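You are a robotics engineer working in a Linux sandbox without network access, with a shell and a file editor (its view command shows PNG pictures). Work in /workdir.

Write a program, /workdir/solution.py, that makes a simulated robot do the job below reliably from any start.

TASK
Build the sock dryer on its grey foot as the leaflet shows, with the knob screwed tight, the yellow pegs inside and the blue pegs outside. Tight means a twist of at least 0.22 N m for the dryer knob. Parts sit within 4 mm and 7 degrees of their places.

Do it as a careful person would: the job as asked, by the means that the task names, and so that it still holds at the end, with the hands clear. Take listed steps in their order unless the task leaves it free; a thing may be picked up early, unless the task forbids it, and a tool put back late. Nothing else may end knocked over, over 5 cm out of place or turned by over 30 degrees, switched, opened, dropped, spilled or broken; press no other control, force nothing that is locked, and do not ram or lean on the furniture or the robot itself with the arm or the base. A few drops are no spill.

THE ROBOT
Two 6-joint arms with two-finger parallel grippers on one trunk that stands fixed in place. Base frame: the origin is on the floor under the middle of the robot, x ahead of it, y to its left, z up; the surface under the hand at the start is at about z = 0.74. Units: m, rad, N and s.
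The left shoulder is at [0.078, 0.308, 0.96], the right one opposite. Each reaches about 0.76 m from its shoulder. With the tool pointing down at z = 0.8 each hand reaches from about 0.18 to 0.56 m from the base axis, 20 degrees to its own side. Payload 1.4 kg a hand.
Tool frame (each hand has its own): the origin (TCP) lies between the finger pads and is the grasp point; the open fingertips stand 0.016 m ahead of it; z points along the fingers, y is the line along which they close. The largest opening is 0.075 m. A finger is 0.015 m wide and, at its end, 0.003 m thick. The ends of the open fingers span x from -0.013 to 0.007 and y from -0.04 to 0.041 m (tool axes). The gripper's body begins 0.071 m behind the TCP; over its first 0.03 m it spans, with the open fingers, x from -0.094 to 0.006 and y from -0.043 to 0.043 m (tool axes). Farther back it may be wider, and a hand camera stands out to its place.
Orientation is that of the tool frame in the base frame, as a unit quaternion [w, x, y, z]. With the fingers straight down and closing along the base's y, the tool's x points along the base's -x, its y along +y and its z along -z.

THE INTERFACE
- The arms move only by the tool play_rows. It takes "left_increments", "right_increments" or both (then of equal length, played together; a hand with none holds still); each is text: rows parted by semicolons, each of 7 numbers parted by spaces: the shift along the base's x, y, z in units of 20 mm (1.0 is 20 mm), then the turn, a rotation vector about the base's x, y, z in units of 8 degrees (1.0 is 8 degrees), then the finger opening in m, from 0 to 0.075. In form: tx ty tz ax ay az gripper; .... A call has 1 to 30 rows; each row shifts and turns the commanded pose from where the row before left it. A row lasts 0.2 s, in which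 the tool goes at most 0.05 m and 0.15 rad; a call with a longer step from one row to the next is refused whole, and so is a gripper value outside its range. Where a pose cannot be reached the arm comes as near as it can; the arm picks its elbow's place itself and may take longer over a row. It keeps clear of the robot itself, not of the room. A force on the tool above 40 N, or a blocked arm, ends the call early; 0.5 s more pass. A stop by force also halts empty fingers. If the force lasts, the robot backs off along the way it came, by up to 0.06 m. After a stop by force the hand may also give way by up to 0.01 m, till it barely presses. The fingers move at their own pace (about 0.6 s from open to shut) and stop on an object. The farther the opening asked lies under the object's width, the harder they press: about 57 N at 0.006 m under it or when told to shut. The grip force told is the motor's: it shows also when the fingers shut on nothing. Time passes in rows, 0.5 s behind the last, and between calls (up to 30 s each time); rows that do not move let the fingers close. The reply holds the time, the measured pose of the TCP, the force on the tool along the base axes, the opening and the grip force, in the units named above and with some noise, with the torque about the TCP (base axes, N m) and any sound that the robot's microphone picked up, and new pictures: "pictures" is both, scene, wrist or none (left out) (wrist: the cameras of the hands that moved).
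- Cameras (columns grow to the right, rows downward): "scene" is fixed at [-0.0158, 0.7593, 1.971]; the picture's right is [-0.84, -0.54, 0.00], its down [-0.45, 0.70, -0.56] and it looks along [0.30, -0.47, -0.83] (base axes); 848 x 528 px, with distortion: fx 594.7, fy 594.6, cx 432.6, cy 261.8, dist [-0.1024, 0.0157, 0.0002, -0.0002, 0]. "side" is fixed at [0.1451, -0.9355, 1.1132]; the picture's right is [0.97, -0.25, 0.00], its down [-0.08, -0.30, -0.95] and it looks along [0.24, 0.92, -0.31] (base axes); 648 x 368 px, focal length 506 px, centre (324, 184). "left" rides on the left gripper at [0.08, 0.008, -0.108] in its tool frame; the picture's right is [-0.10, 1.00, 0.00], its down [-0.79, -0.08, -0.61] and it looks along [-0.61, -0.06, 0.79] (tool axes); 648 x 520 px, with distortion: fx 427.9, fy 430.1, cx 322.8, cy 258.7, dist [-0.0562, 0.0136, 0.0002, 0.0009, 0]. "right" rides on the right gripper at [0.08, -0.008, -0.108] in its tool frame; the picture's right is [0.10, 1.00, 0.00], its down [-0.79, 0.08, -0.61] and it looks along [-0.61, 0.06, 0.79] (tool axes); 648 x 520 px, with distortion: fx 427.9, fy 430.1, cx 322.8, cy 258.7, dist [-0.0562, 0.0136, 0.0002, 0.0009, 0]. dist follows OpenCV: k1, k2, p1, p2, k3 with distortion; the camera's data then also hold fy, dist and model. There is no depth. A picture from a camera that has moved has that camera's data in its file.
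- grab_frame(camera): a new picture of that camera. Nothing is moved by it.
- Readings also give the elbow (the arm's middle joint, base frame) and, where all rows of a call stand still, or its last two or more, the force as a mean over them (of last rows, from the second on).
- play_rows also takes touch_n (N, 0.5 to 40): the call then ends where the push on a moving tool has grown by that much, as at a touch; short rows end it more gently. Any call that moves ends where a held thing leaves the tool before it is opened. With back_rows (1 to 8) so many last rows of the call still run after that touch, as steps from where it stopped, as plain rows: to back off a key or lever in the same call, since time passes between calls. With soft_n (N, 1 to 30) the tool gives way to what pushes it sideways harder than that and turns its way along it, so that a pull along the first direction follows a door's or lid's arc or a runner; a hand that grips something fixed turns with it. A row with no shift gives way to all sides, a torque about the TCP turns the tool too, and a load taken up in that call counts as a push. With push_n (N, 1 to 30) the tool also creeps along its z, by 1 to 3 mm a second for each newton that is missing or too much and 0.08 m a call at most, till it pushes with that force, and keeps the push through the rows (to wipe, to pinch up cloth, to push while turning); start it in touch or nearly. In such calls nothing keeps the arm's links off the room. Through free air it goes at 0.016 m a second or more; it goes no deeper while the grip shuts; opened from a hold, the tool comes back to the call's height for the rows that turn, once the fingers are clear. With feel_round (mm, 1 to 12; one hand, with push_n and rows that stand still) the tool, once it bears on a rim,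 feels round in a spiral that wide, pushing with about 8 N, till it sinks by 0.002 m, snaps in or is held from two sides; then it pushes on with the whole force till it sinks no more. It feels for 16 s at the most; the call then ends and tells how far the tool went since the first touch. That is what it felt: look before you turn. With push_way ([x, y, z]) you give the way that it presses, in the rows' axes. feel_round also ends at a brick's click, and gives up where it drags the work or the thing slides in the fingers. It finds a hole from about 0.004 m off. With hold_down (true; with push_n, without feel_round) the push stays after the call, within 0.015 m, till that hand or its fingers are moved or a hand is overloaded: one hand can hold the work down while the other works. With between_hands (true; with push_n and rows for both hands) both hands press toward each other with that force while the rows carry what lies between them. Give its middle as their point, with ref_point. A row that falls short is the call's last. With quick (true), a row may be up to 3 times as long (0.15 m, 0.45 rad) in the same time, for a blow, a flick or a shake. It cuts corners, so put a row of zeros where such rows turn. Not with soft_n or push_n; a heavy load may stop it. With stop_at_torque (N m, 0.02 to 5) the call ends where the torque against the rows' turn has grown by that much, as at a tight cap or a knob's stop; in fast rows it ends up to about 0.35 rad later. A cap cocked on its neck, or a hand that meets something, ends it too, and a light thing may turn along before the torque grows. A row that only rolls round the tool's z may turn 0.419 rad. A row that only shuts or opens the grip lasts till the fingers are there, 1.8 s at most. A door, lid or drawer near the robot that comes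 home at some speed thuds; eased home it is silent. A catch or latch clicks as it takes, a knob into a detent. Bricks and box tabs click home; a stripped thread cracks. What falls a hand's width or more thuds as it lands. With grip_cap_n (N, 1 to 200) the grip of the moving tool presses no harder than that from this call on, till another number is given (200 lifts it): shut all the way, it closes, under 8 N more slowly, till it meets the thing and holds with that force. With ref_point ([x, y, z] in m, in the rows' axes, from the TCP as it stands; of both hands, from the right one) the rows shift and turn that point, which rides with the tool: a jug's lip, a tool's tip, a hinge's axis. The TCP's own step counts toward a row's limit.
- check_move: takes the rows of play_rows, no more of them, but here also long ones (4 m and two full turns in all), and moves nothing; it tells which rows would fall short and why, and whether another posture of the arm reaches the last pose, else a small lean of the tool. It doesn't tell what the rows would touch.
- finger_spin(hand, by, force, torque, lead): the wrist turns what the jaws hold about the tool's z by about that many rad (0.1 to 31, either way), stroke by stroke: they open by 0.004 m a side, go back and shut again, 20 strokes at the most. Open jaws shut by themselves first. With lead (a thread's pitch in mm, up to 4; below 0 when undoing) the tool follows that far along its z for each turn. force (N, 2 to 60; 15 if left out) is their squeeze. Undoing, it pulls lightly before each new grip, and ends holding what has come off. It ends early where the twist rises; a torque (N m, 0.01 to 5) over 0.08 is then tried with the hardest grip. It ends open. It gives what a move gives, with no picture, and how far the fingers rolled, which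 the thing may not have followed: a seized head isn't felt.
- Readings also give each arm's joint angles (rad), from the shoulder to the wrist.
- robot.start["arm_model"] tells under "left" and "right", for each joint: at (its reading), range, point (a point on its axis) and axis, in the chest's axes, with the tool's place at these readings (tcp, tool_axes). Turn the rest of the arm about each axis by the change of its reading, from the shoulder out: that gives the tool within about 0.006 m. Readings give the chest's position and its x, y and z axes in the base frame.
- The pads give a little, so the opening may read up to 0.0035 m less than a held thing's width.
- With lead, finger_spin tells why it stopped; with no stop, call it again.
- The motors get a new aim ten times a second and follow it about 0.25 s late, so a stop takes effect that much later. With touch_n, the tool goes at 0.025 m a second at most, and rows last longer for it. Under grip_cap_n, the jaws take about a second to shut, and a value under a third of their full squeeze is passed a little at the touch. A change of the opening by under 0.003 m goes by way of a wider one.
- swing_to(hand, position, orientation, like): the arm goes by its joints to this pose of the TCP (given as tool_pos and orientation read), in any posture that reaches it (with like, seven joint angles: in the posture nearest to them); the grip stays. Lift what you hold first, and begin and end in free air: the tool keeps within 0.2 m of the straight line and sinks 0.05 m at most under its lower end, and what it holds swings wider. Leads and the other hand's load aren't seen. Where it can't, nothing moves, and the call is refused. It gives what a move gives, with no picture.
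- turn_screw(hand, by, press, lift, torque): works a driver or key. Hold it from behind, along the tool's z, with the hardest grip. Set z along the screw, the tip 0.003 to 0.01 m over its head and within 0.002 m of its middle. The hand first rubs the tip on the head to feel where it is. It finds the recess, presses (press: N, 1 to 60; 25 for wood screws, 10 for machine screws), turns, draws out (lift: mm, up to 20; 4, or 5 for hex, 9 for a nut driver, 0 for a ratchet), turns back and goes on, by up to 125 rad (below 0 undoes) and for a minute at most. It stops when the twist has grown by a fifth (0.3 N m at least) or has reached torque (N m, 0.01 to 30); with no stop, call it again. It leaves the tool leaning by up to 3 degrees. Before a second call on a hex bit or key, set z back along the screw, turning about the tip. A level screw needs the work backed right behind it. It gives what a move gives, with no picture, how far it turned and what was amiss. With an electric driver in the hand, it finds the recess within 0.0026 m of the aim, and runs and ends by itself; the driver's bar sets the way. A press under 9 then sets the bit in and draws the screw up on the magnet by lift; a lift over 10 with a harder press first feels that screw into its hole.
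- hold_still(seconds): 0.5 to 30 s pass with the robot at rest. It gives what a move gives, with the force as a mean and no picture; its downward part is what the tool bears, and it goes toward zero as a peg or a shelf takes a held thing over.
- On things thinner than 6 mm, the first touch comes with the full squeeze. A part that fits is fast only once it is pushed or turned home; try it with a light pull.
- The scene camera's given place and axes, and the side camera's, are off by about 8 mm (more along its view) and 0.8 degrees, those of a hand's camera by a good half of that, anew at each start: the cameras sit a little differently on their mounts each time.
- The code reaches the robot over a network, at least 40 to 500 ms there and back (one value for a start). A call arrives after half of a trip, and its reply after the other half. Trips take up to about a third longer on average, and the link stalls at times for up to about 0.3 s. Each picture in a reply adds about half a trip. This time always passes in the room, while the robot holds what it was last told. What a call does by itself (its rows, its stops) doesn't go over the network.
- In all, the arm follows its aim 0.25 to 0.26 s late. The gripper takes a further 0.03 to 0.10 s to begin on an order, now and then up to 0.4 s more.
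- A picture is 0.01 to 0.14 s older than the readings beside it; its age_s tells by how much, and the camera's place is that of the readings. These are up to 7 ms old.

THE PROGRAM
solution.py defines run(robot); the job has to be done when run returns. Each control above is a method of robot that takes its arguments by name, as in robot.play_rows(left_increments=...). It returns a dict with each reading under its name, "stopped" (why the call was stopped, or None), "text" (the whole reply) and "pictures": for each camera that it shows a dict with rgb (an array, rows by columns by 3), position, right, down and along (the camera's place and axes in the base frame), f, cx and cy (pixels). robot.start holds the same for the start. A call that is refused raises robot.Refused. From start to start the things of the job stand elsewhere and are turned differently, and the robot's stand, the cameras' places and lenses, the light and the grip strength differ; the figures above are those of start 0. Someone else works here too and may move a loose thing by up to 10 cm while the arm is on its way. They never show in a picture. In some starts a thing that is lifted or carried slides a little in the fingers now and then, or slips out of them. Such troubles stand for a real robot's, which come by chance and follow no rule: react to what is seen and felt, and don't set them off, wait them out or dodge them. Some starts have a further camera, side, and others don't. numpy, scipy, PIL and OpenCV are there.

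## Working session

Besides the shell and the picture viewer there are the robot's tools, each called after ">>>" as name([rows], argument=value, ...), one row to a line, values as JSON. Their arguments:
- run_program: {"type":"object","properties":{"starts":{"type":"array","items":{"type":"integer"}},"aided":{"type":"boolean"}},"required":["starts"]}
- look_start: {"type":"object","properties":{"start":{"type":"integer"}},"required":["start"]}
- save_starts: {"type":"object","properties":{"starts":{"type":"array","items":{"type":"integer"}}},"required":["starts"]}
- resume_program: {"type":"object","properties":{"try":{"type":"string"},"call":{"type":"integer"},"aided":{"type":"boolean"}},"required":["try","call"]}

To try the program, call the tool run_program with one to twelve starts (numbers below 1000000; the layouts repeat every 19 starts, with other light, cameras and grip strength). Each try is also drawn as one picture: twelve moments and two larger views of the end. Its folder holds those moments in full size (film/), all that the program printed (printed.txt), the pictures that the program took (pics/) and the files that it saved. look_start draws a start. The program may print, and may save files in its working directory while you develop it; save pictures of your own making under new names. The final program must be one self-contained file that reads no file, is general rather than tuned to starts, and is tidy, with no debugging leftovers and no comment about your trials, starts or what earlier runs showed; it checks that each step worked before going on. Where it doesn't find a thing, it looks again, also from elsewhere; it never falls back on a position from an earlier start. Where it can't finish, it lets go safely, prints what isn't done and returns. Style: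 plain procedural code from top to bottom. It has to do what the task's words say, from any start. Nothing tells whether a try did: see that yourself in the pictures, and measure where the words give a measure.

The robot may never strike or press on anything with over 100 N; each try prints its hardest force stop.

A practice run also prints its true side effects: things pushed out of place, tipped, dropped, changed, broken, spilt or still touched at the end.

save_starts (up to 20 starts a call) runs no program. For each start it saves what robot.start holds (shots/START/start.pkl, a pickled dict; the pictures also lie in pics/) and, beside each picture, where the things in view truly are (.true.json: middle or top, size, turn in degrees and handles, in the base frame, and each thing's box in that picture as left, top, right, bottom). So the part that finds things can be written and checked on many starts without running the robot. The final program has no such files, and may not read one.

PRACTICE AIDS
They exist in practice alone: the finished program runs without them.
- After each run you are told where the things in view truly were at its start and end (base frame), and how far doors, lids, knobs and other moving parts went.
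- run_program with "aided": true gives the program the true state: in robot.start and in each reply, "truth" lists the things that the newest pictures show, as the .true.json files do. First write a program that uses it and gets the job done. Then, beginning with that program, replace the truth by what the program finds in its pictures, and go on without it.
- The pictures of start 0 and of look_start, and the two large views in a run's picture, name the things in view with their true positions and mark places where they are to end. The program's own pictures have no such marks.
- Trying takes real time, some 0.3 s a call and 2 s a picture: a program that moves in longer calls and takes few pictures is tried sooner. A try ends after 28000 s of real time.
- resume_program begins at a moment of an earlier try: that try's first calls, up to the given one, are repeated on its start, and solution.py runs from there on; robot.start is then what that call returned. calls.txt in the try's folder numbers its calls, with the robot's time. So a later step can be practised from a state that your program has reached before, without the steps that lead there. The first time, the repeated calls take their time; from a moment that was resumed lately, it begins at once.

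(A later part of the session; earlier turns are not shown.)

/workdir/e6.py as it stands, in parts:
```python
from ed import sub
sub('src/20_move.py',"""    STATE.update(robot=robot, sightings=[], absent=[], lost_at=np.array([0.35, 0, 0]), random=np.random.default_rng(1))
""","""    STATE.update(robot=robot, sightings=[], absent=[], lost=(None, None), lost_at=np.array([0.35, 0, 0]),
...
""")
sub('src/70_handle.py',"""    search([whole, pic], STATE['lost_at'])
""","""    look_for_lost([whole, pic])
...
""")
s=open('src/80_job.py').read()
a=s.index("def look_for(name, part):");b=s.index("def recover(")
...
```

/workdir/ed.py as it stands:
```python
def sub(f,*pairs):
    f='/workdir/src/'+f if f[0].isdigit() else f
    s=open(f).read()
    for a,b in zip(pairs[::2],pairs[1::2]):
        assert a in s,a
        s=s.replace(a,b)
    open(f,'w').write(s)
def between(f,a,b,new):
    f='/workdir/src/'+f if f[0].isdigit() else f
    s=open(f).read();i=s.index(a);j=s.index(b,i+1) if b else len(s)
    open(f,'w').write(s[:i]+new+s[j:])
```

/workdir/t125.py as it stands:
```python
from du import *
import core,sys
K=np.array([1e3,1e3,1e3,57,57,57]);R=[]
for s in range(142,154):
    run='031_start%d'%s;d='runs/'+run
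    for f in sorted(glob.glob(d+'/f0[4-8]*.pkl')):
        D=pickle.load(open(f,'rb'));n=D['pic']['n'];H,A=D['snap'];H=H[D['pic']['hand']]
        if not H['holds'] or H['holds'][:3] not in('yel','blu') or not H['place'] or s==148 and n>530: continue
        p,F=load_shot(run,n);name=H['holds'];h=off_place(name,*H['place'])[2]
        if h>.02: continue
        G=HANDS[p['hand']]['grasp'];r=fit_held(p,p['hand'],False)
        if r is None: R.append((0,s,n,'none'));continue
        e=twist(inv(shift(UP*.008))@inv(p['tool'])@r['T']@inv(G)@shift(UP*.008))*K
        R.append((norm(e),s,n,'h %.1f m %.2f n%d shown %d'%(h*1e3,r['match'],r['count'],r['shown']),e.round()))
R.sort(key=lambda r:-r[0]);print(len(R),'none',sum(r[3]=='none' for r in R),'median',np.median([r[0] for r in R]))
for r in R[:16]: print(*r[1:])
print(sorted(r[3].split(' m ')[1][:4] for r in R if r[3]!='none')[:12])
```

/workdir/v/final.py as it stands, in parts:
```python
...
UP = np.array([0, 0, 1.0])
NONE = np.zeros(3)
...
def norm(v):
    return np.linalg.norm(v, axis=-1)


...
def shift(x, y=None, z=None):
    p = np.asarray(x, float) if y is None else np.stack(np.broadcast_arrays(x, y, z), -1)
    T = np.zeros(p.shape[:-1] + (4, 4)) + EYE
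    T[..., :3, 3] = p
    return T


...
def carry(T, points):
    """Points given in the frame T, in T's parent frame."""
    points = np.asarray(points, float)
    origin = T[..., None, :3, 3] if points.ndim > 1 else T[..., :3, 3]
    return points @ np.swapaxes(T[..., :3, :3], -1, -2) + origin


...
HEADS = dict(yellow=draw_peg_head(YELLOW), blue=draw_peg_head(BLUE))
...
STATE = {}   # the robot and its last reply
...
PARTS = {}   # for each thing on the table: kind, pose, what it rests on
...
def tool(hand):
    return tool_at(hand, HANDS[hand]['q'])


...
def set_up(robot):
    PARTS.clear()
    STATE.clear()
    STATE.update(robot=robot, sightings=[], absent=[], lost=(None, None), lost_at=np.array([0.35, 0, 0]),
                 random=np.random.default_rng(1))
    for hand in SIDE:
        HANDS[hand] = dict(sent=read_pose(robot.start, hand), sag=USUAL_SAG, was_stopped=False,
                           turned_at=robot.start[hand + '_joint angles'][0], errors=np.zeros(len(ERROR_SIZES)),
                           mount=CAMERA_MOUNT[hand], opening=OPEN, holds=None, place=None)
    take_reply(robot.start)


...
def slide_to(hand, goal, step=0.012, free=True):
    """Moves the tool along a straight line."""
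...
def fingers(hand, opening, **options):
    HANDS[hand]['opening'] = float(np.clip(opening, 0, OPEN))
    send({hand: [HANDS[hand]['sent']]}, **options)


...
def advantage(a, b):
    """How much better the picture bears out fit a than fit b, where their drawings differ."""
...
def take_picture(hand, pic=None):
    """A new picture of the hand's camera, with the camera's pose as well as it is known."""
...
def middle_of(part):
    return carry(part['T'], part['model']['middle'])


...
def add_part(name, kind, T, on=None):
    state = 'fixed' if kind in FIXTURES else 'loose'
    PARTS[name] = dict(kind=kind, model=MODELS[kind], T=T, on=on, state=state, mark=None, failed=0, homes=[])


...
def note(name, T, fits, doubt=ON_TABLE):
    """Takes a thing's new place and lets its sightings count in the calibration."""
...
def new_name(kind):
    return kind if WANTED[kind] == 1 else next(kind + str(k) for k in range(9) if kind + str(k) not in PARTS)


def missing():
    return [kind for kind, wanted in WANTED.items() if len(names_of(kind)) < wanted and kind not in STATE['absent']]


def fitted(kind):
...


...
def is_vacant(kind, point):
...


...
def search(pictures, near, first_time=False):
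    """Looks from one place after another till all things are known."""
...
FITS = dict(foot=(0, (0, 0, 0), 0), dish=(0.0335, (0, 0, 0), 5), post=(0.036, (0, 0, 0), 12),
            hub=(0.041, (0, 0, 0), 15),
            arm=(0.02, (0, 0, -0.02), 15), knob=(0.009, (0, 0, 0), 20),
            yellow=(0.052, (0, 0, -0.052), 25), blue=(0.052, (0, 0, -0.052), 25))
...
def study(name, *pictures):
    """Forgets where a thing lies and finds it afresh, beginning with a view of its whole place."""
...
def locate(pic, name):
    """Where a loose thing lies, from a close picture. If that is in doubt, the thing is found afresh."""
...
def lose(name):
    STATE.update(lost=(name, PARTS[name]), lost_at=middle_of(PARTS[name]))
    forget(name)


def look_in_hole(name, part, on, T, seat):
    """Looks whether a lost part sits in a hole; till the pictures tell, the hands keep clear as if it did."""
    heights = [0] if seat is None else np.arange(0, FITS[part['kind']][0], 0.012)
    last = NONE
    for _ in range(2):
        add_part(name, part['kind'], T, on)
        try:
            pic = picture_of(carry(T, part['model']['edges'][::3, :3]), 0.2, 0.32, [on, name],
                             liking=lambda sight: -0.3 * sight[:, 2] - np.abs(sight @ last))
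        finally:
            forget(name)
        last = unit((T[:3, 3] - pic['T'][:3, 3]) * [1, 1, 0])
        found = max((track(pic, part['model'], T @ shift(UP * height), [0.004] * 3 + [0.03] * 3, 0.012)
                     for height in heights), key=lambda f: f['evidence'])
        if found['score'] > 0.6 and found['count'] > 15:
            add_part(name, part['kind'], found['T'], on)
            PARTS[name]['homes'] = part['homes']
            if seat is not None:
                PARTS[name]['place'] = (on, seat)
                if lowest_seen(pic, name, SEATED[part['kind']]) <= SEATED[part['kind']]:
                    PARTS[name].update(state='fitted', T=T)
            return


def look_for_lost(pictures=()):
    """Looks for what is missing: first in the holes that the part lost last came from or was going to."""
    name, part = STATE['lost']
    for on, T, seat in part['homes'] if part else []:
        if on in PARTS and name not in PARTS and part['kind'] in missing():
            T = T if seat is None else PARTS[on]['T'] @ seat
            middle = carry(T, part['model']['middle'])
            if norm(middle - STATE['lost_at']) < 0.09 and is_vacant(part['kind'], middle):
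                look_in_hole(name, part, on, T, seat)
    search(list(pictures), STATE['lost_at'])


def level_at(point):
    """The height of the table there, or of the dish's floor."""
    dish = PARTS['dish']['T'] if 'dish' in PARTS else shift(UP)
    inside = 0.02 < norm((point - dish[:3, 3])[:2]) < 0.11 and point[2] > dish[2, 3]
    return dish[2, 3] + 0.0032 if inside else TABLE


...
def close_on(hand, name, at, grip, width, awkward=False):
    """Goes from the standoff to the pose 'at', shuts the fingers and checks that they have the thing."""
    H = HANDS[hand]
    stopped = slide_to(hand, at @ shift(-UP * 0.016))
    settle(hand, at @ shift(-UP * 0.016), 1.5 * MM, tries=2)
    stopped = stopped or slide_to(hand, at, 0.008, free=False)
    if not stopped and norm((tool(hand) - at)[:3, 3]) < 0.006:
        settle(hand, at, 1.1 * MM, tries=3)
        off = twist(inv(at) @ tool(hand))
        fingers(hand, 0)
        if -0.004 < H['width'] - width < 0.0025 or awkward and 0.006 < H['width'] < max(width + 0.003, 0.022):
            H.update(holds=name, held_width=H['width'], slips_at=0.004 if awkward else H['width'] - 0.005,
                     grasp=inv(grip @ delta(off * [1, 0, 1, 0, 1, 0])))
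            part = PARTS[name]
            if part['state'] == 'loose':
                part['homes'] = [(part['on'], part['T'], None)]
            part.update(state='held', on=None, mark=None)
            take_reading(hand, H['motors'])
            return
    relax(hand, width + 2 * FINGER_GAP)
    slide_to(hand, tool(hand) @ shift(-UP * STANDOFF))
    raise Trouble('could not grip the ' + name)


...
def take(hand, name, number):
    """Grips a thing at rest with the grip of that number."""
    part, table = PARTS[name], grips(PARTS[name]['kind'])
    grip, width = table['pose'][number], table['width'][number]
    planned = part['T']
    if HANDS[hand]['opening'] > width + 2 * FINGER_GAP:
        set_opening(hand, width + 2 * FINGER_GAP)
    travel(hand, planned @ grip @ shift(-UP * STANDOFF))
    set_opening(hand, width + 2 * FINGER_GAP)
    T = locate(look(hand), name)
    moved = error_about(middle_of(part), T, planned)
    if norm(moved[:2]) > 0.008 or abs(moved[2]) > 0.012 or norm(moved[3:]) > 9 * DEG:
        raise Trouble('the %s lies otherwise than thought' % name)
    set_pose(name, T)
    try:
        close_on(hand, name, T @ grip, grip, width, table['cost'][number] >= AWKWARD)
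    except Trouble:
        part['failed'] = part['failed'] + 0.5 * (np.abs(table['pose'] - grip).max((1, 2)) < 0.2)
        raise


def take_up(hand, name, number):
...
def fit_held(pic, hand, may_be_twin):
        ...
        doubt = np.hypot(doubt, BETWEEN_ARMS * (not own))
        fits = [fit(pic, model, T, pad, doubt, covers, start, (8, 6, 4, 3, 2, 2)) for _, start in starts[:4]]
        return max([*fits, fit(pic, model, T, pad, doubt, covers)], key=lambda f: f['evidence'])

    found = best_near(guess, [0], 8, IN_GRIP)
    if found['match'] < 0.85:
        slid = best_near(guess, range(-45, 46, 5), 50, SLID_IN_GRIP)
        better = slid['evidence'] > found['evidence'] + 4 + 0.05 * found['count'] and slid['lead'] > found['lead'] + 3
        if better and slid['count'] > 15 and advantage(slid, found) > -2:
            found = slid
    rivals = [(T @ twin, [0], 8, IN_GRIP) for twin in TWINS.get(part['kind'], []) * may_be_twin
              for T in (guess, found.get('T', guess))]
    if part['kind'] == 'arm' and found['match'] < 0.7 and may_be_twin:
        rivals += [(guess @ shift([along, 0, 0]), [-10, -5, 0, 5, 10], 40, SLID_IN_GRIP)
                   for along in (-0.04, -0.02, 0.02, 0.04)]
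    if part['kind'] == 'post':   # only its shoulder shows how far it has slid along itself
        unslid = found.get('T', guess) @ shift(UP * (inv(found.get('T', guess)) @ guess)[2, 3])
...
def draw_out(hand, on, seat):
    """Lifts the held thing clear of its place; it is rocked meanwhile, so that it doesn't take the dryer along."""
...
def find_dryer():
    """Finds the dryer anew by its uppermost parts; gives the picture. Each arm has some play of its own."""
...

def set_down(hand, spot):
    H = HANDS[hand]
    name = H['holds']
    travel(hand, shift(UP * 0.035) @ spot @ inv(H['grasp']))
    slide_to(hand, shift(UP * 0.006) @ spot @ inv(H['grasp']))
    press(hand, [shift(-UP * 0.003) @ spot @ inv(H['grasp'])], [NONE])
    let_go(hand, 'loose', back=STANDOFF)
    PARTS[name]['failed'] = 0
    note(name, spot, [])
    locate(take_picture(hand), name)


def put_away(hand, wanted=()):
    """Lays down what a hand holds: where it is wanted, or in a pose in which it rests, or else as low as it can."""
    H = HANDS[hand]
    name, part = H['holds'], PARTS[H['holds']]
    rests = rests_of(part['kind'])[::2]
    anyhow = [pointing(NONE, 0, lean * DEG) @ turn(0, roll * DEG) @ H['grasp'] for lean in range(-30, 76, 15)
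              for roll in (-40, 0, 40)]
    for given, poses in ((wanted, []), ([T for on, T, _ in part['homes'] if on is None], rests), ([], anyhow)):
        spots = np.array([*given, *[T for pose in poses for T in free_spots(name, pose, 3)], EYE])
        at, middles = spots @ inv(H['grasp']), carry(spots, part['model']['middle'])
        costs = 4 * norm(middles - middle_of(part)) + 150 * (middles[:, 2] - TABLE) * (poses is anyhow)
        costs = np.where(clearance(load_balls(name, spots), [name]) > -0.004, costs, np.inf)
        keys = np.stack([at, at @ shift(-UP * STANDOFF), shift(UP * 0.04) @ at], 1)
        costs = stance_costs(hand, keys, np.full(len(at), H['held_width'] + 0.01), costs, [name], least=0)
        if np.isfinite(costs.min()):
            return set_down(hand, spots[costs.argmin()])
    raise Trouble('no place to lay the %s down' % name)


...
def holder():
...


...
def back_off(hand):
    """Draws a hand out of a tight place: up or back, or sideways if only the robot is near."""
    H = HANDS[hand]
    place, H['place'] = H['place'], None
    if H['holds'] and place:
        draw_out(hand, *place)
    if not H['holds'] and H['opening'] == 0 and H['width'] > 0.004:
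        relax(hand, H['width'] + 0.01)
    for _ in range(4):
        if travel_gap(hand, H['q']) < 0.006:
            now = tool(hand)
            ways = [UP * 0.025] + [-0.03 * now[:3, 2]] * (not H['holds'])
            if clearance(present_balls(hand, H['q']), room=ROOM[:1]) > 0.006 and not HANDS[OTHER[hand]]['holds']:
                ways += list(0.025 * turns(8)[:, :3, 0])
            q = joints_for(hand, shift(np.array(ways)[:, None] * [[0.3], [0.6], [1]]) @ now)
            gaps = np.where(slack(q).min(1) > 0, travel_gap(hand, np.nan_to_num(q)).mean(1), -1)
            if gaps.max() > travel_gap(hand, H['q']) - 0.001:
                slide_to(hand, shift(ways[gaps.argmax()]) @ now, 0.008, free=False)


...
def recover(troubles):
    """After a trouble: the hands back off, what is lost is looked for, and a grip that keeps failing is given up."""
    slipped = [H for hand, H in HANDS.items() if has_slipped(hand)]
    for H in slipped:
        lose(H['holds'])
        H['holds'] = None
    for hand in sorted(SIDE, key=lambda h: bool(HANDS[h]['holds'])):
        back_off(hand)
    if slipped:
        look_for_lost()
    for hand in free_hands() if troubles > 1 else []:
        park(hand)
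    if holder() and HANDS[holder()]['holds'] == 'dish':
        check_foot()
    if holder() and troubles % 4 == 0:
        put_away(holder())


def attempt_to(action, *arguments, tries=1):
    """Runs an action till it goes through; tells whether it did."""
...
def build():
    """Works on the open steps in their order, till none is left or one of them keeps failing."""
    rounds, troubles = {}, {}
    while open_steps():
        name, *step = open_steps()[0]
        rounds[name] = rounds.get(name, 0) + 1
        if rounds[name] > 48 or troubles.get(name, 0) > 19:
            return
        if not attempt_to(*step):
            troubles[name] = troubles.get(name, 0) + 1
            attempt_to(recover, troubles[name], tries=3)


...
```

View /workdir/v/a.png

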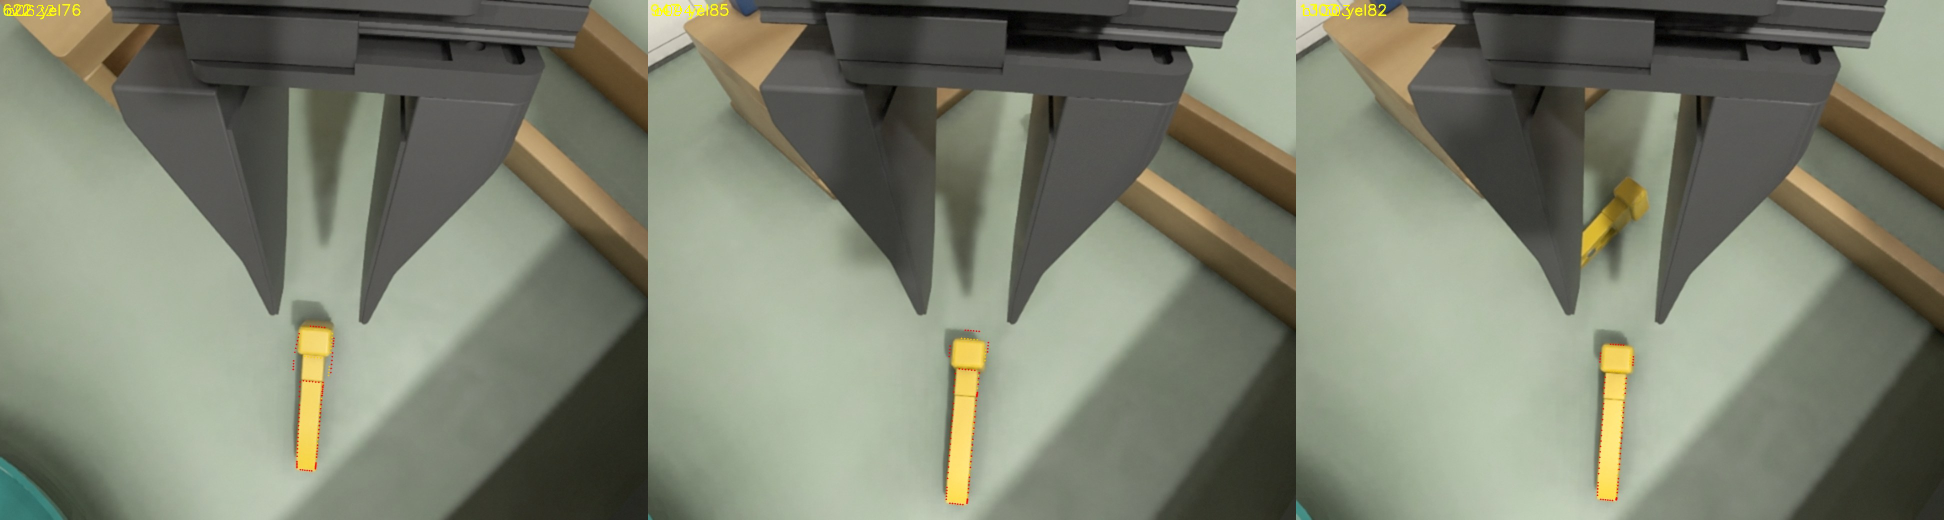

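```bash
cd /workdir && python - <<'E'
from ed import *
f='src/70_handle.py'
sub(f,"        if better and slid['count'] > 15 and advantage(slid, found) > -2:",
"        least = 35 if part['kind'] in HEADS else 15   # a peg's head alone doesn't show how the peg is turned\n        if better and slid['count'] > least and advantage(slid, found) > -2:",
"""    STATE.update(lost=(name, PARTS[name]), lost_at=middle_of(PARTS[name]))
""","""    STATE.update(lost=[PARTS[name], *STATE['lost']], lost_at=middle_of(PARTS[name]))
""",
"""def look_in_hole(name, part, on, T, seat):""","""def look_in_hole(part, on, T, seat):""",
"""    last = NONE
    for _ in range(2):
        add_part(name, part['kind'], T, on)
        try:
""","""    name, last = new_name(part['kind']), NONE
    for first in (True, False):
        add_part(name, part['kind'], T, on)
        try:
            if first and seat is not None and fitted('hub'):   # the dryer may have been drawn along
                find_dryer()
                T = PARTS[on]['T'] @ seat
""",
"""        fingers(hand, 0)
        if -0.004 < H['width'] - width""","""        fingers(hand, 0)
        PARTS[name]['missed'] = H['width'] < 0.003
        if -0.004 < H['width'] - width""",
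"""        part['failed'] = part['failed'] + 0.5 * (np.abs(table['pose'] - grip).max((1, 2)) < 0.2)
""","""        part['failed'] = part['failed'] + 0.5 * (np.abs(table['pose'] - grip).max((1, 2)) < 0.2)
        if part.pop('missed', False) and not part['on']:
            study(name)
""")
between(f,'def look_for_lost(pictures=()):','def level_at(point):','''def look_for_lost(pictures=()):
    """Looks for what is missing: first in the holes that the lost parts came from or were going to."""
    for part in STATE['lost']:
        for on, T, seat in part['homes']:
            if on in PARTS and part['kind'] in missing():
                T = T if seat is None else PARTS[on]['T'] @ seat
                middle = carry(T, part['model']['middle'])
                if norm(middle - middle_of(part)) < 0.09 and is_vacant(part['kind'], middle):
                    look_in_hole(part, on, T, seat)
    search(list(pictures), STATE['lost_at'])
    STATE['lost'] = [part for part in STATE['lost'] if part['kind'] in missing()]


''')
sub('src/20_move.py',"lost=(None, None),","lost=[],")
f='src/80_job.py'
sub(f,"def set_down(hand, spot):","def set_down(hand, spot, will_tip):",
"""    note(name, spot, [])
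    locate(take_picture(hand), name)
""","""    note(name, spot, [])
    if will_tip:
        study(name, take_picture(hand))
    else:
        locate(take_picture(hand), name)
""",
"set_down(hand, spots[costs.argmin()])","set_down(hand, spots[costs.argmin()], poses is anyhow)",
"""    if H['holds'] and place:
        draw_out(hand, *place)
""","""    if H['holds'] and place and not attempt_to(draw_out, hand, *place):
        depth = FITS[PARTS[H['holds']]['kind']][0]
        slide_to(hand, shift(UP * (depth + 0.009)) @ tool(hand), 0.008, free=False)
""",
"""    if holder() and troubles % 4 == 0:
        put_away(holder())
""","""    if holder() and troubles % 4 == 0:
        put_away(holder())
        look_for_lost()
""","troubles.get(name, 0) > 19","troubles.get(name, 0) > 15")
E
grep -n -B2 -A24 "^def look_in_hole" src/70_handle.py | tail -28; grep -n -A4 "^def level_at" src/70_handle.py;  grep -v "# DEBUG" src/20_move.py | awk '/^def (slide_to|has_slipped|send|follow)\(/{f=1} /^def /&&!/^def (slide_to|has_slipped|send|follow)\(/{f=0} f'; python final.py check; python build.py x_dev.py; cp solution_029_final.py solution.py; python t125.py | head -8
```

```text
124-
125-
126:def look_in_hole(part, on, T, seat):
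127-    """Looks whether a lost part sits in a hole; till the pictures tell, the hands keep clear as if it did."""
128-    heights = [0] if seat is None else np.arange(0, FITS[part['kind']][0], 0.012)
129-    name, last = new_name(part['kind']), NONE
130-    for first in (True, False):
131-        add_part(name, part['kind'], T, on)
132-        try:
133-            if first and seat is not None and fitted('hub'):   # the dryer may have been drawn along
134-                find_dryer()
135-                T = PARTS[on]['T'] @ seat
136-            pic = picture_of(carry(T, part['model']['edges'][::3, :3]), 0.2, 0.32, [on, name],
137-                             liking=lambda sight: -0.3 * sight[:, 2] - np.abs(sight @ last))
138-        finally:
139-            forget(name)
140-        last = unit((T[:3, 3] - pic['T'][:3, 3]) * [1, 1, 0])
141-        found = max((track(pic, part['model'], T @ shift(UP * height), [0.004] * 3 + [0.03] * 3, 0.012)
142-                     for height in heights), key=lambda f: f['evidence'])
143-        if found['score'] > 0.6 and found['count'] > 15:
144-            add_part(name, part['kind'], found['T'], on)
145-            PARTS[name]['homes'] = part['homes']
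146-            if seat is not None:
147-                PARTS[name]['place'] = (on, seat)
148-                if lowest_seen(pic, name, SEATED[part['kind']]) <= SEATED[part['kind']]:
149-                    PARTS[name].update(state='fitted', T=T)
150-            return
166:def level_at(point):
167-    """The height of the table there, or of the dish's floor."""
168-    dish = PARTS['dish']['T'] if 'dish' in PARTS else shift(UP)
169-    inside = 0.02 < norm((point - dish[:3, 3])[:2]) < 0.11 and point[2] > dish[2, 3]
170-    return dish[2, 3] + 0.0032 if inside else TABLE
def send(poses, **options):
    """Plays the commanded poses of one or both hands; returns why the robot stopped, or None."""
    tables = {h: rows_between([HANDS[h]['sent'], *P], [HANDS[h]['opening']] * len(P)) for h, P in poses.items()}
    size = np.max([np.maximum(norm(t[:, :3]) / 2.4, norm(t[:, 3:6]) / 1.05) for t in tables.values()], 0)
    pieces = size.astype(int) + 1
    for t in tables.values():
        t[:, :6] /= pieces[:, None]
    tables = {h: np.repeat(t, pieces, 0) for h, t in tables.items()}
    for first in range(0, pieces.sum(), 30):
        rows = {h + '_increments': ';'.join(' '.join('%.5f' % v for v in row) for row in t[first:first + 30])
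                for h, t in tables.items()}
        reply = STATE['robot'].play_rows(pictures='none', **rows, **options)
        take_reply(reply)
        stopped = reply['stopped'] or 'out of reach' in reply['text'] and FELL_SHORT
        for hand, t in tables.items():
            H = HANDS[hand]
            for row in t[first:first + 30]:
                tcp = H['sent'][:3, 3]
                H['sent'] = delta(np.r_[tcp + 0.02 * row[:3], 8 * DEG * row[3:6]]) @ shift(-tcp) @ H['sent']
            if stopped:
                H['was_stopped'] = True
                H['sent'] = read_pose(reply, hand) if reply['stopped'] else links(hand, H['q'] + H['sag'])[3]
        for hand, H in HANDS.items():
            if has_slipped(hand):
                raise Trouble('the %s slipped out of the %s hand' % (H['holds'], hand))
        if stopped:
            return stopped
    return None


def has_slipped(hand):
    H = HANDS[hand]
    return H['holds'] and H['opening'] == 0 and H['width'] < H['slips_at']


def follow(paths, free=True, **options):
    """Follows joint paths, one row a point. In free air it learns how far the joints sag."""
    count = max(len(path) for path in paths.values())
    plans = {h: commands(h, [*path, *[path[-1]] * (count - len(path))], False) for h, path in paths.items()}
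    for hand, path in paths.items():
        swing = np.r_[HANDS[hand]['q'][0], np.array(path)[:, 0]]
        moving = np.nonzero(np.abs(np.diff(swing)) > 1e-6)[0]
        reversals = np.nonzero(np.diff(np.sign(np.diff(swing)[moving])))[0]
        HANDS[hand]['turned_at'] = swing[moving[reversals[-1] + 1] if len(reversals) else 0]
    stopped = send({h: plan[0] for h, plan in plans.items()}, **options)
    if free and not stopped:
        for hand, (_, lead) in plans.items():
            miss = np.clip(paths[hand][-1] - HANDS[hand]['q'], -0.015, 0.015)
            HANDS[hand]['sag'] = np.clip(HANDS[hand]['sag'] + 0.5 * miss * (np.abs(lead) > 0.9), -0.035, 0.035)
    return stopped


def slide_to(hand, goal, step=0.012, free=True):
    """Moves the tool along a straight line."""
    path = straight(hand, goal)
    if slack(path[1:]).min() < -0.02:
        raise Trouble('out of reach')
    make_way(hand, path)
    return follow({hand: paced(hand, path, step)}, free)


3071 lines; {120: 0, 130: 0, 140: 0, 150: 0}
3095 lines
92 none 0 median 0.694779853773855
146 690 h -1.0 m 0.94 n50 shown 58 [-3.  0.  6.  0.  5. -0.]
145 743 h -1.7 m 0.89 n13 shown 22 [-1. -0. -0.  0.  4. -0.]
150 700 h -1.2 m 0.81 n54 shown 83 [ 1.  0.  2. -0. -2.  0.]
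153 686 h -1.2 m 0.93 n15 shown 23 [-0. -0. -0.  0.  3. -0.]
152 671 h -1.9 m 0.87 n55 shown 71 [ 1.  0.  2. -0. -2.  0.]
145 713 h -1.0 m 0.82 n51 shown 69 [ 1.  0.  2. -0. -2.  0.]
143 634 h -0.8 m 0.95 n14 shown 22 [-1. -0. -0.  0.  3. -0.]
```

```bash
cd /workdir && for r in 024 025 027 031; do echo $r $(for f in runs/${r}_*/log.txt; do grep -c "peck post" $f; done 2>/dev/null); done; for s in 153 144 146 149 150; do echo "--- $s"; awk '/== step post/{f=1} f{print} /== step hub/{exit}' runs/031_start$s/log.txt | grep -v "^$\|check\|==" | cut -c1-170; done
```

```text
024 1 1 1 2 2 1 4 3 2 1 1 2
025 4 1 1 1 2 1 2 2 1 8 1 1
027 0 1 2 1 0 2 2 1 1 1 1 1
031 1 1 2 1 2 1 1 2 2 1 1 3
--- 153
take post left 0.7
    align l 73 0 n0     align r 93 97 n41 91 n109 [ 1.  -0.1  0.8 -0.7  0.2 -0. ]
    align l 82 0 n0     align r 92 73 n38 91 n136 [-2.5 -1.1  2.2 -0.5  1.  -0. ]
  peck post l [-1.3  0.5 39.6]    [-1.  -1.8 39.1] [-0. -1. 10.]
  sway 2    [ 2.3 -4.4 38.7] [ 3. -2.  4.]    [ 2.2 -5.3 38.4] [ 0. -0.  9.]
  out    [-2.1  2.8 45.5] [-2.  0. -2.]    align l 74 0 n0     align r 87 88 n33 92 n135 [-1.7 -0.6  3.5 -0.7  0.6 -2.9]
  peck post l [-0.4  0.4 38.2]    [-0.  -1.3 34.6] [ 2. -1.  7.]
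  draw post l [ 4.9  1.8 39.3]    [-0.4 -6.8 33.8] [2. 2. 0.]    [ 0.9 -5.3 30.7] [ 0. -1.  3.]
  push    [ 1.7 -1.8 15.9] [1. 2. 9.]
  sway 3    [ 1.1 -0.6 13. ] [ 2. -1.  3.]
  sway 3    [0.4 3.9 8. ] [ 2. -0.  2.]
  sway 4    [0.7 9.  1. ] [ 2. -1.  4.]    align l 73 0 n0   home [2.5 2.1 4.7]
  sway 4    [1.7 9.7 4.2] [ 2. -0.  7.]    align l 69 0 n0   home [2.8 5.4 7. ]
  sway 6    [ 2.  11.   6.2] [2. 0. 9.]    align l 69 49 n9   home [2.8 5.4 9.1]
  sway 8    [ 2.6 13.   8.4] [ 2. -1. 10.]    align l 71 49 n13   home [ 3.4  7.3 11.7]
  out    [ 0.4 13.4 43.3] [-1.  2. -2.]    align l 73 23 n4     align r 82 27 n14     align r 70 29 n22   again foot 76 [ -1.5  -0.4   0.    0.    0.  -29.8]
trying again: the post does not go in
  @157
    align l 76 96 n10     align r 92 95 n47 95 n125 [ 2.8 -0.3 -1.2 -0.1  0.4 -0.1]
    align l 76 88 n16     align r 94 92 n32 95 n146 [-1.3 -4.3  2.3 -1.2  0.5 -0.1]
  peck post l [-4.1  0.9 38.7]    [-0.   0.3 31.9] [ 1. -2.  3.]
  sway 2    [-0.5  0.1 27.9] [ 1. -2.  0.]
  push    [1.  0.4 8. ] [0. 2. 7.]
  sway 3    [0.8 1.5 1.4] [ 2. -2.  2.]    align l 77 80 n28 86 n92 [ 0.9  0.1  0.2 -0.4 -0.1  0.1]
  home [-1.  -1.5  2.5]
--- 144
take post left 0.3
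    align l 92 0 n0     align r 94 91 n38 96 n136 [-2.2  0.  -2.5  0.   0.9  0.1]
    align l 92 0 n0     align r 96 97 n35 94 n160 [-0.2  0.2  0.4 -0.3  0.2 -0.2]
  peck post l [ 0.1 -0.7 39.5]    [ 2.2  0.3 35.8] [ 1. -1.  8.]
  sway 2    [ 3.7  0.7 35.9] [-2.  2.  0.]    [ 3.9  0.3 35.6] [ 1. -1.  8.]
  out    [ 1.1  2.  44.3] [ 0.  2. -2.]    align l 93 0 n0     align r 91 94 n36 96 n142 [ 0.1  0.1 -0.3  0.  -0.   0.2]
  peck post l [ 0.1  0.4 38.5]    [ 0.3 -0.1 27.5] [2. 0. 0.]
  push    [0.  0.1 2.3] [ 0. -2.  6.]
  sway 3    [ 1.  -0.5  2.2] [ 3. -3.  6.]    align l 92 0 n0   home [-0.2  0.5  2.1]
--- 146
take post left 0.7
    align l 92 0 n0     align r 95 89 n43 94 n134 [-1.1  3.5 -0.   0.   0.5 -0.4]
    align l 90 0 n0     align r 90 74 n29 93 n136 [ 0.7 -1.6  0.5  0.   0.1  0.3]
  peck post l [-0.3 -0.7 38.4]    [ 1.1 -3.4 35.8] [ 0. -0.  8.]
  sway 2    [ 1.5  3.  35.9] [ 0.  2. -0.]    [ 1.7  2.5 35.6] [-1. -1.  8.]
  out    [-1.4  3.3 45. ] [-1.  1. -2.]    align l 91 0 n0     align r 85 82 n30 95 n152 [-0.6 -0.9  0.7 -0.3  0.1  0.1]
  peck post l [-0.2  0.1 38.6]    [ 0.2  0.4 28.8] [-0.  0.  0.]
  push    [-0.7 -0.3  4. ] [ 0. -0.  2.]
  sway 3    [-0.3 -0.5  1. ] [ 0. -1.  4.]    align l 89 0 n0   home [-1.1  0.   0.1]
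--- 149
take post left 0.5
    align l 75 0 n0     align r 83 84 n39 92 n135 [ 1.3 -0.1 -1.5 -0.1  0.5  0. ]
    align l 76 0 n0     align r 87 78 n29 95 n133 [-0.1  3.  -1.   1.1  0.1  0.3]
  peck post l [-0.1  0.7 39.7]    [ 2.   0.7 35.6] [ 1. -1.  6.]
  sway 2    [ 6.2  2.6 36.2] [ 2. -1.  2.]    [ 6.4  2.8 35.5] [ 0. -0.  6.]
  out    [-2.4  4.  43.5] [-1.  0. -2.]    align l 79 0 n0     align r 87 57 n28 85 n128 [-0.3 -0.2  0.1 -0.2  0.1  0.1]
  peck post l [ 2.7  1.8 40. ]    [ 3.2  1.2 35.3] [ 0. -0.  5.]
  draw post l [ 3.2  3.4 38. ]    [-1.  -3.9 35. ] [ 3. -2.  0.]    [-0.3 -1.3 25.6] [-2.  1. -2.]
  push    [0.3 0.3 4.3] [ 0. -1.  4.]
  sway 3    [2.9 1.6 1.5] [ 2. -1.  3.]    align l 81 0 n0   home [0.4 0.7 0.5]
--- 150
take post left 0.2
    align l 85 80 n23 85 n95 [ 4.9  1.5  0.8 -0.3 -0.5  0.1]
    align l 85 83 n28 89 n101 [-0.5 -0.2  0.1 -0.1  0.1  0.4]
    align r 86 74 n26 93 n132 [-0.   0.3  1.  -0.1 -0.2 -0.1]
  peck post l [-0.6 -0.7 39.1]    [ 0.8 -1.8 35. ] [-0.  0.  6.]
  sway 2    [ 1.4 -1.3 35.3] [ 1. -0.  2.]    [ 2.2 -1.9 35.3] [ 1. -1.  8.]
  out    [-1.5  0.9 44.1] [-2.  1. -1.]    align l 85 90 n33 89 n101 [-0.2  0.1 -0.2 -0.1  0.1  0.2]
    align r 81 71 n25 93 n134 [ 0.3  0.1  0.1 -0.   0.  -0.1]
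  peck post l [ 0.2  0.4 39.6]    [-0.8  0.9 24.8] [-0.  1. -1.]
  push    [-1.3  0.1  1.3] [ 0. -1.  5.]
  sway 3    [-1.2 -0.1  1.4] [ 2. -2.  6.]    align l 84 84 n21 86 n115 [-0.1 -0.4 -0.1  0.1 -0.  -0.1]
  home [-0.3  0.   1.8]
```

```bash
cd /workdir && cat x_res.py; grep -n "^ *\(529\|530\|617\|618\|619\)\b" runs/031_start148/calls.txt | cut -c1-150
```

```text
CP='/workdir/runs/027_start122/cp79.pkl';CALL=81;STOP='hub 1'
def survey(robot):
    k,_,S,H,A=pickle.load(open(CP,'rb'));STATE.update(S);HANDS.update(H);PARTS.update({n:dict(p,model=MODELS[p['kind']]) for n,p in A.items()})
    _N[0]=CALL;take_reply(robot.start)
    for h,H in HANDS.items():
        if norm((H['sent']-read_pose(robot.start,h))[:3,3])>.02: H['sent']=links(h,H['q']+H['sag'])[3]
        H['opening']=min(OPEN,H['width'])
529:529 1007.6 s play_rows
530:530 1013.8 s play_rows
617:617 1204.3 s play_rows
618:618 1206.3 s play_rows
619:619 1206.4 s grab_frame
```

```bash
cd /workdir; ls; wc -l src/*; cat x_res.py; cat final.py
```

```text
__pycache__
a0.txt
a1.txt
build.py
cal1.pkl
cal1.py
cal1.txt
cal2.py
cal3.pkl
cal3.py
cal4.pkl
cal4.py
col1.py
core.py
core_old.py
cover.py
d1.txt
d2.txt
dev.py
dry.py
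dry.txt
du.py
e1.py
e2.py
e3.py
e4.py
e5.py
e6.py
ed.py
eng.py
final.py
fr1.py
fr2.py
geo.py
kin.py
lg.py
log.txt
models.py
ov.py
p.prof
pics
runs
sheet.py
shots
solution.py
solution_027_final.py
solution_029_final.py
src
src_018
src_019
src_021
src_022
src_023
src_023pre
src_024
src_025
src_026
src_027
src_029
src_030
src_031
src_prewrap
start0
t1.pkl
t1.py
t10.py
t100.py
t101.py
t102.py
t103.py
t104.py
t105.py
t106.py
t107.py
t108.py
t109.py
t11.py
t110.py
t111.py
t112.py
t113.py
t114.py
t115.py
t116.py
t117.py
t118.py
t119.py
t12.py
t120.py
t121.py
t122.py
t123.py
t124.py
t125.py
t13.py
t14.py
t15.py
t16.py
t17.py
t18.py
t19.py
t2.py
t20.py
t21.py
t22.py
t23.py
t24.py
t3.py
t30.py
t31.py
t32.py
t33.py
t34.py
t35.py
t36.py
t37.py
t38.py
t39.py
t4.py
t40.py
t41.py
t42.py
t43.py
t44.py
t45.py
t46.py
t5.py
t50.py
t51.py
t52.py
t53.py
t54.py
t55.py
t56.py
t57.py
t58.py
t6.py
t60.py
t61.py
t62.py
t63.py
t64.py
t65.py
t66.py
t67.py
t7.py
t70.py
t71.py
t72.py
t73.py
t74.py
t75.py
t76.py
t8.py
t80.py
t81.py
t82.py
t83.py
t84.py
t85.py
t86.py
t87.py
t9.py
t90.py
t91.py
t92.py
t93.py
t94.py
t95.py
t96.py
t97.py
t98.py
t99.py
texts.txt
tools_list.py
tx.py
util.py
v
wrap.py
x_chk.py
x_dev.py
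x_drop.py
x_lab.py
x_play.py
x_res.py
x_survey.py
   156 src/10_geom.py
   228 src/15_models.py
   218 src/20_move.py
   260 src/30_vision.py
    86 src/35_calibrate.py
   213 src/40_room.py
   449 src/50_find.py
   265 src/60_plan.py
   862 src/70_handle.py
   358 src/80_job.py
  3095 total
CP='/workdir/runs/027_start122/cp79.pkl';CALL=81;STOP='hub 1'
def survey(robot):
    k,_,S,H,A=pickle.load(open(CP,'rb'));STATE.update(S);HANDS.update(H);PARTS.update({n:dict(p,model=MODELS[p['kind']]) for n,p in A.items()})
    _N[0]=CALL;take_reply(robot.start)
    for h,H in HANDS.items():
        if norm((H['sent']-read_pose(robot.start,h))[:3,3])>.02: H['sent']=links(h,H['q']+H['sag'])[3]
        H['opening']=min(OPEN,H['width'])
"""builds solution.py without debug lines and lints it"""
import glob,ast,re,sys,builtins,collections
src=''.join(l for f in sorted(glob.glob('/workdir/src/[0-9]*.py')) for l in open(f) if '# DEBUG' not in l)
open('/workdir/v/final.py' if 'check' in sys.argv else '/workdir/solution.py','w').write(src)
tree=ast.parse(src);loads=collections.Counter(n.id for n in ast.walk(tree) if isinstance(n,ast.Name) and isinstance(n.ctx,ast.Load))
top=set()
for n in tree.body:
    names=[n.name] if isinstance(n,(ast.FunctionDef,ast.ClassDef)) else [a.asname or a.name for a in n.names] if isinstance(n,(ast.Import,ast.ImportFrom)) else [m.id for t in getattr(n,'targets',[]) for m in ast.walk(t) if isinstance(m,ast.Name)]
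    for k in names:
        if k in top: print('twice',k)
        top.add(k)
        if not loads[k] and k!='run': print('unused',k)
for f in tree.body:
    if isinstance(f,ast.FunctionDef):
        st={n.id for n in ast.walk(f) if isinstance(n,ast.Name) and isinstance(n.ctx,ast.Store)}|{a.arg for a in ast.walk(f) if isinstance(a,ast.arg)}|{g.name for g in ast.walk(f) if isinstance(g,(ast.FunctionDef,ast.ExceptHandler))}
        ld={n.id for n in ast.walk(f) if isinstance(n,ast.Name) and isinstance(n.ctx,ast.Load)}
        if st-ld-{'_',f.name,None}: print(f.name,'unused',st-ld-{'_',f.name})
        if ld-st-top-set(dir(builtins)): print(f.name,'UNDEFINED',ld-st-top-set(dir(builtins)))
        if (st&top)-{f.name}: print(f.name,'shadows',(st&top)-{f.name})
L=src.splitlines();print(len(L),'lines;',{w:sum(len(l)>w for l in L) for w in(120,130,140,150)})
```

```bash
cd /workdir; diff -r src_031 src
```

```text
diff -r src_031/20_move.py src/20_move.py
71c71
<     STATE.update(robot=robot, sightings=[], absent=[], lost=(None, None), lost_at=np.array([0.35, 0, 0]),
---
>     STATE.update(robot=robot, sightings=[], absent=[], lost=[], lost_at=np.array([0.35, 0, 0]),
diff -r src_031/70_handle.py src/70_handle.py
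122c122
<     STATE.update(lost=(name, PARTS[name]), lost_at=middle_of(PARTS[name]))
---
>     STATE.update(lost=[PARTS[name], *STATE['lost']], lost_at=middle_of(PARTS[name]))
126c126
< def look_in_hole(name, part, on, T, seat):
---
> def look_in_hole(part, on, T, seat):
129,130c129,130
<     last = NONE
<     for _ in range(2):
---
>     name, last = new_name(part['kind']), NONE
>     for first in (True, False):
132a133,135
>             if first and seat is not None and fitted('hub'):   # the dryer may have been drawn along
>                 find_dryer()
>                 T = PARTS[on]['T'] @ seat
151,158c154,161
<     """Looks for what is missing: first in the holes that the part lost last came from or was going to."""
<     name, part = STATE['lost']
<     for on, T, seat in part['homes'] if part else []:
<         if on in PARTS and name not in PARTS and part['kind'] in missing():
<             T = T if seat is None else PARTS[on]['T'] @ seat
<             middle = carry(T, part['model']['middle'])
<             if norm(middle - STATE['lost_at']) < 0.09 and is_vacant(part['kind'], middle):
<                 look_in_hole(name, part, on, T, seat)
---
>     """Looks for what is missing: first in the holes that the lost parts came from or were going to."""
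>     for part in STATE['lost']:
>         for on, T, seat in part['homes']:
>             if on in PARTS and part['kind'] in missing():
>                 T = T if seat is None else PARTS[on]['T'] @ seat
>                 middle = carry(T, part['model']['middle'])
>                 if norm(middle - middle_of(part)) < 0.09 and is_vacant(part['kind'], middle):
>                     look_in_hole(part, on, T, seat)
159a163
>     STATE['lost'] = [part for part in STATE['lost'] if part['kind'] in missing()]
183a188
>         PARTS[name]['missed'] = H['width'] < 0.003
221a227,228
>         if part.pop('missed', False) and not part['on']:
>             study(name)
269c276,277
<         if better and slid['count'] > 15 and advantage(slid, found) > -2:
---
>         least = 35 if part['kind'] in HEADS else 15   # a peg's head alone doesn't show how the peg is turned
>         if better and slid['count'] > least and advantage(slid, found) > -2:
diff -r src_031/80_job.py src/80_job.py
79c79
< def set_down(hand, spot):
---
> def set_down(hand, spot, will_tip):
88c88,91
<     locate(take_picture(hand), name)
---
>     if will_tip:
>         study(name, take_picture(hand))
>     else:
>         locate(take_picture(hand), name)
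106c109
<             return set_down(hand, spots[costs.argmin()])
---
>             return set_down(hand, spots[costs.argmin()], poses is anyhow)
252,253c255,257
<     if H['holds'] and place:
<         draw_out(hand, *place)
---
>     if H['holds'] and place and not attempt_to(draw_out, hand, *place):
>         depth = FITS[PARTS[H['holds']]['kind']][0]
>         slide_to(hand, shift(UP * (depth + 0.009)) @ tool(hand), 0.008, free=False)
290a295
>         look_for_lost()
340c345
<         if rounds[name] > 48 or troubles.get(name, 0) > 19:
---
>         if rounds[name] > 48 or troubles.get(name, 0) > 15:
```

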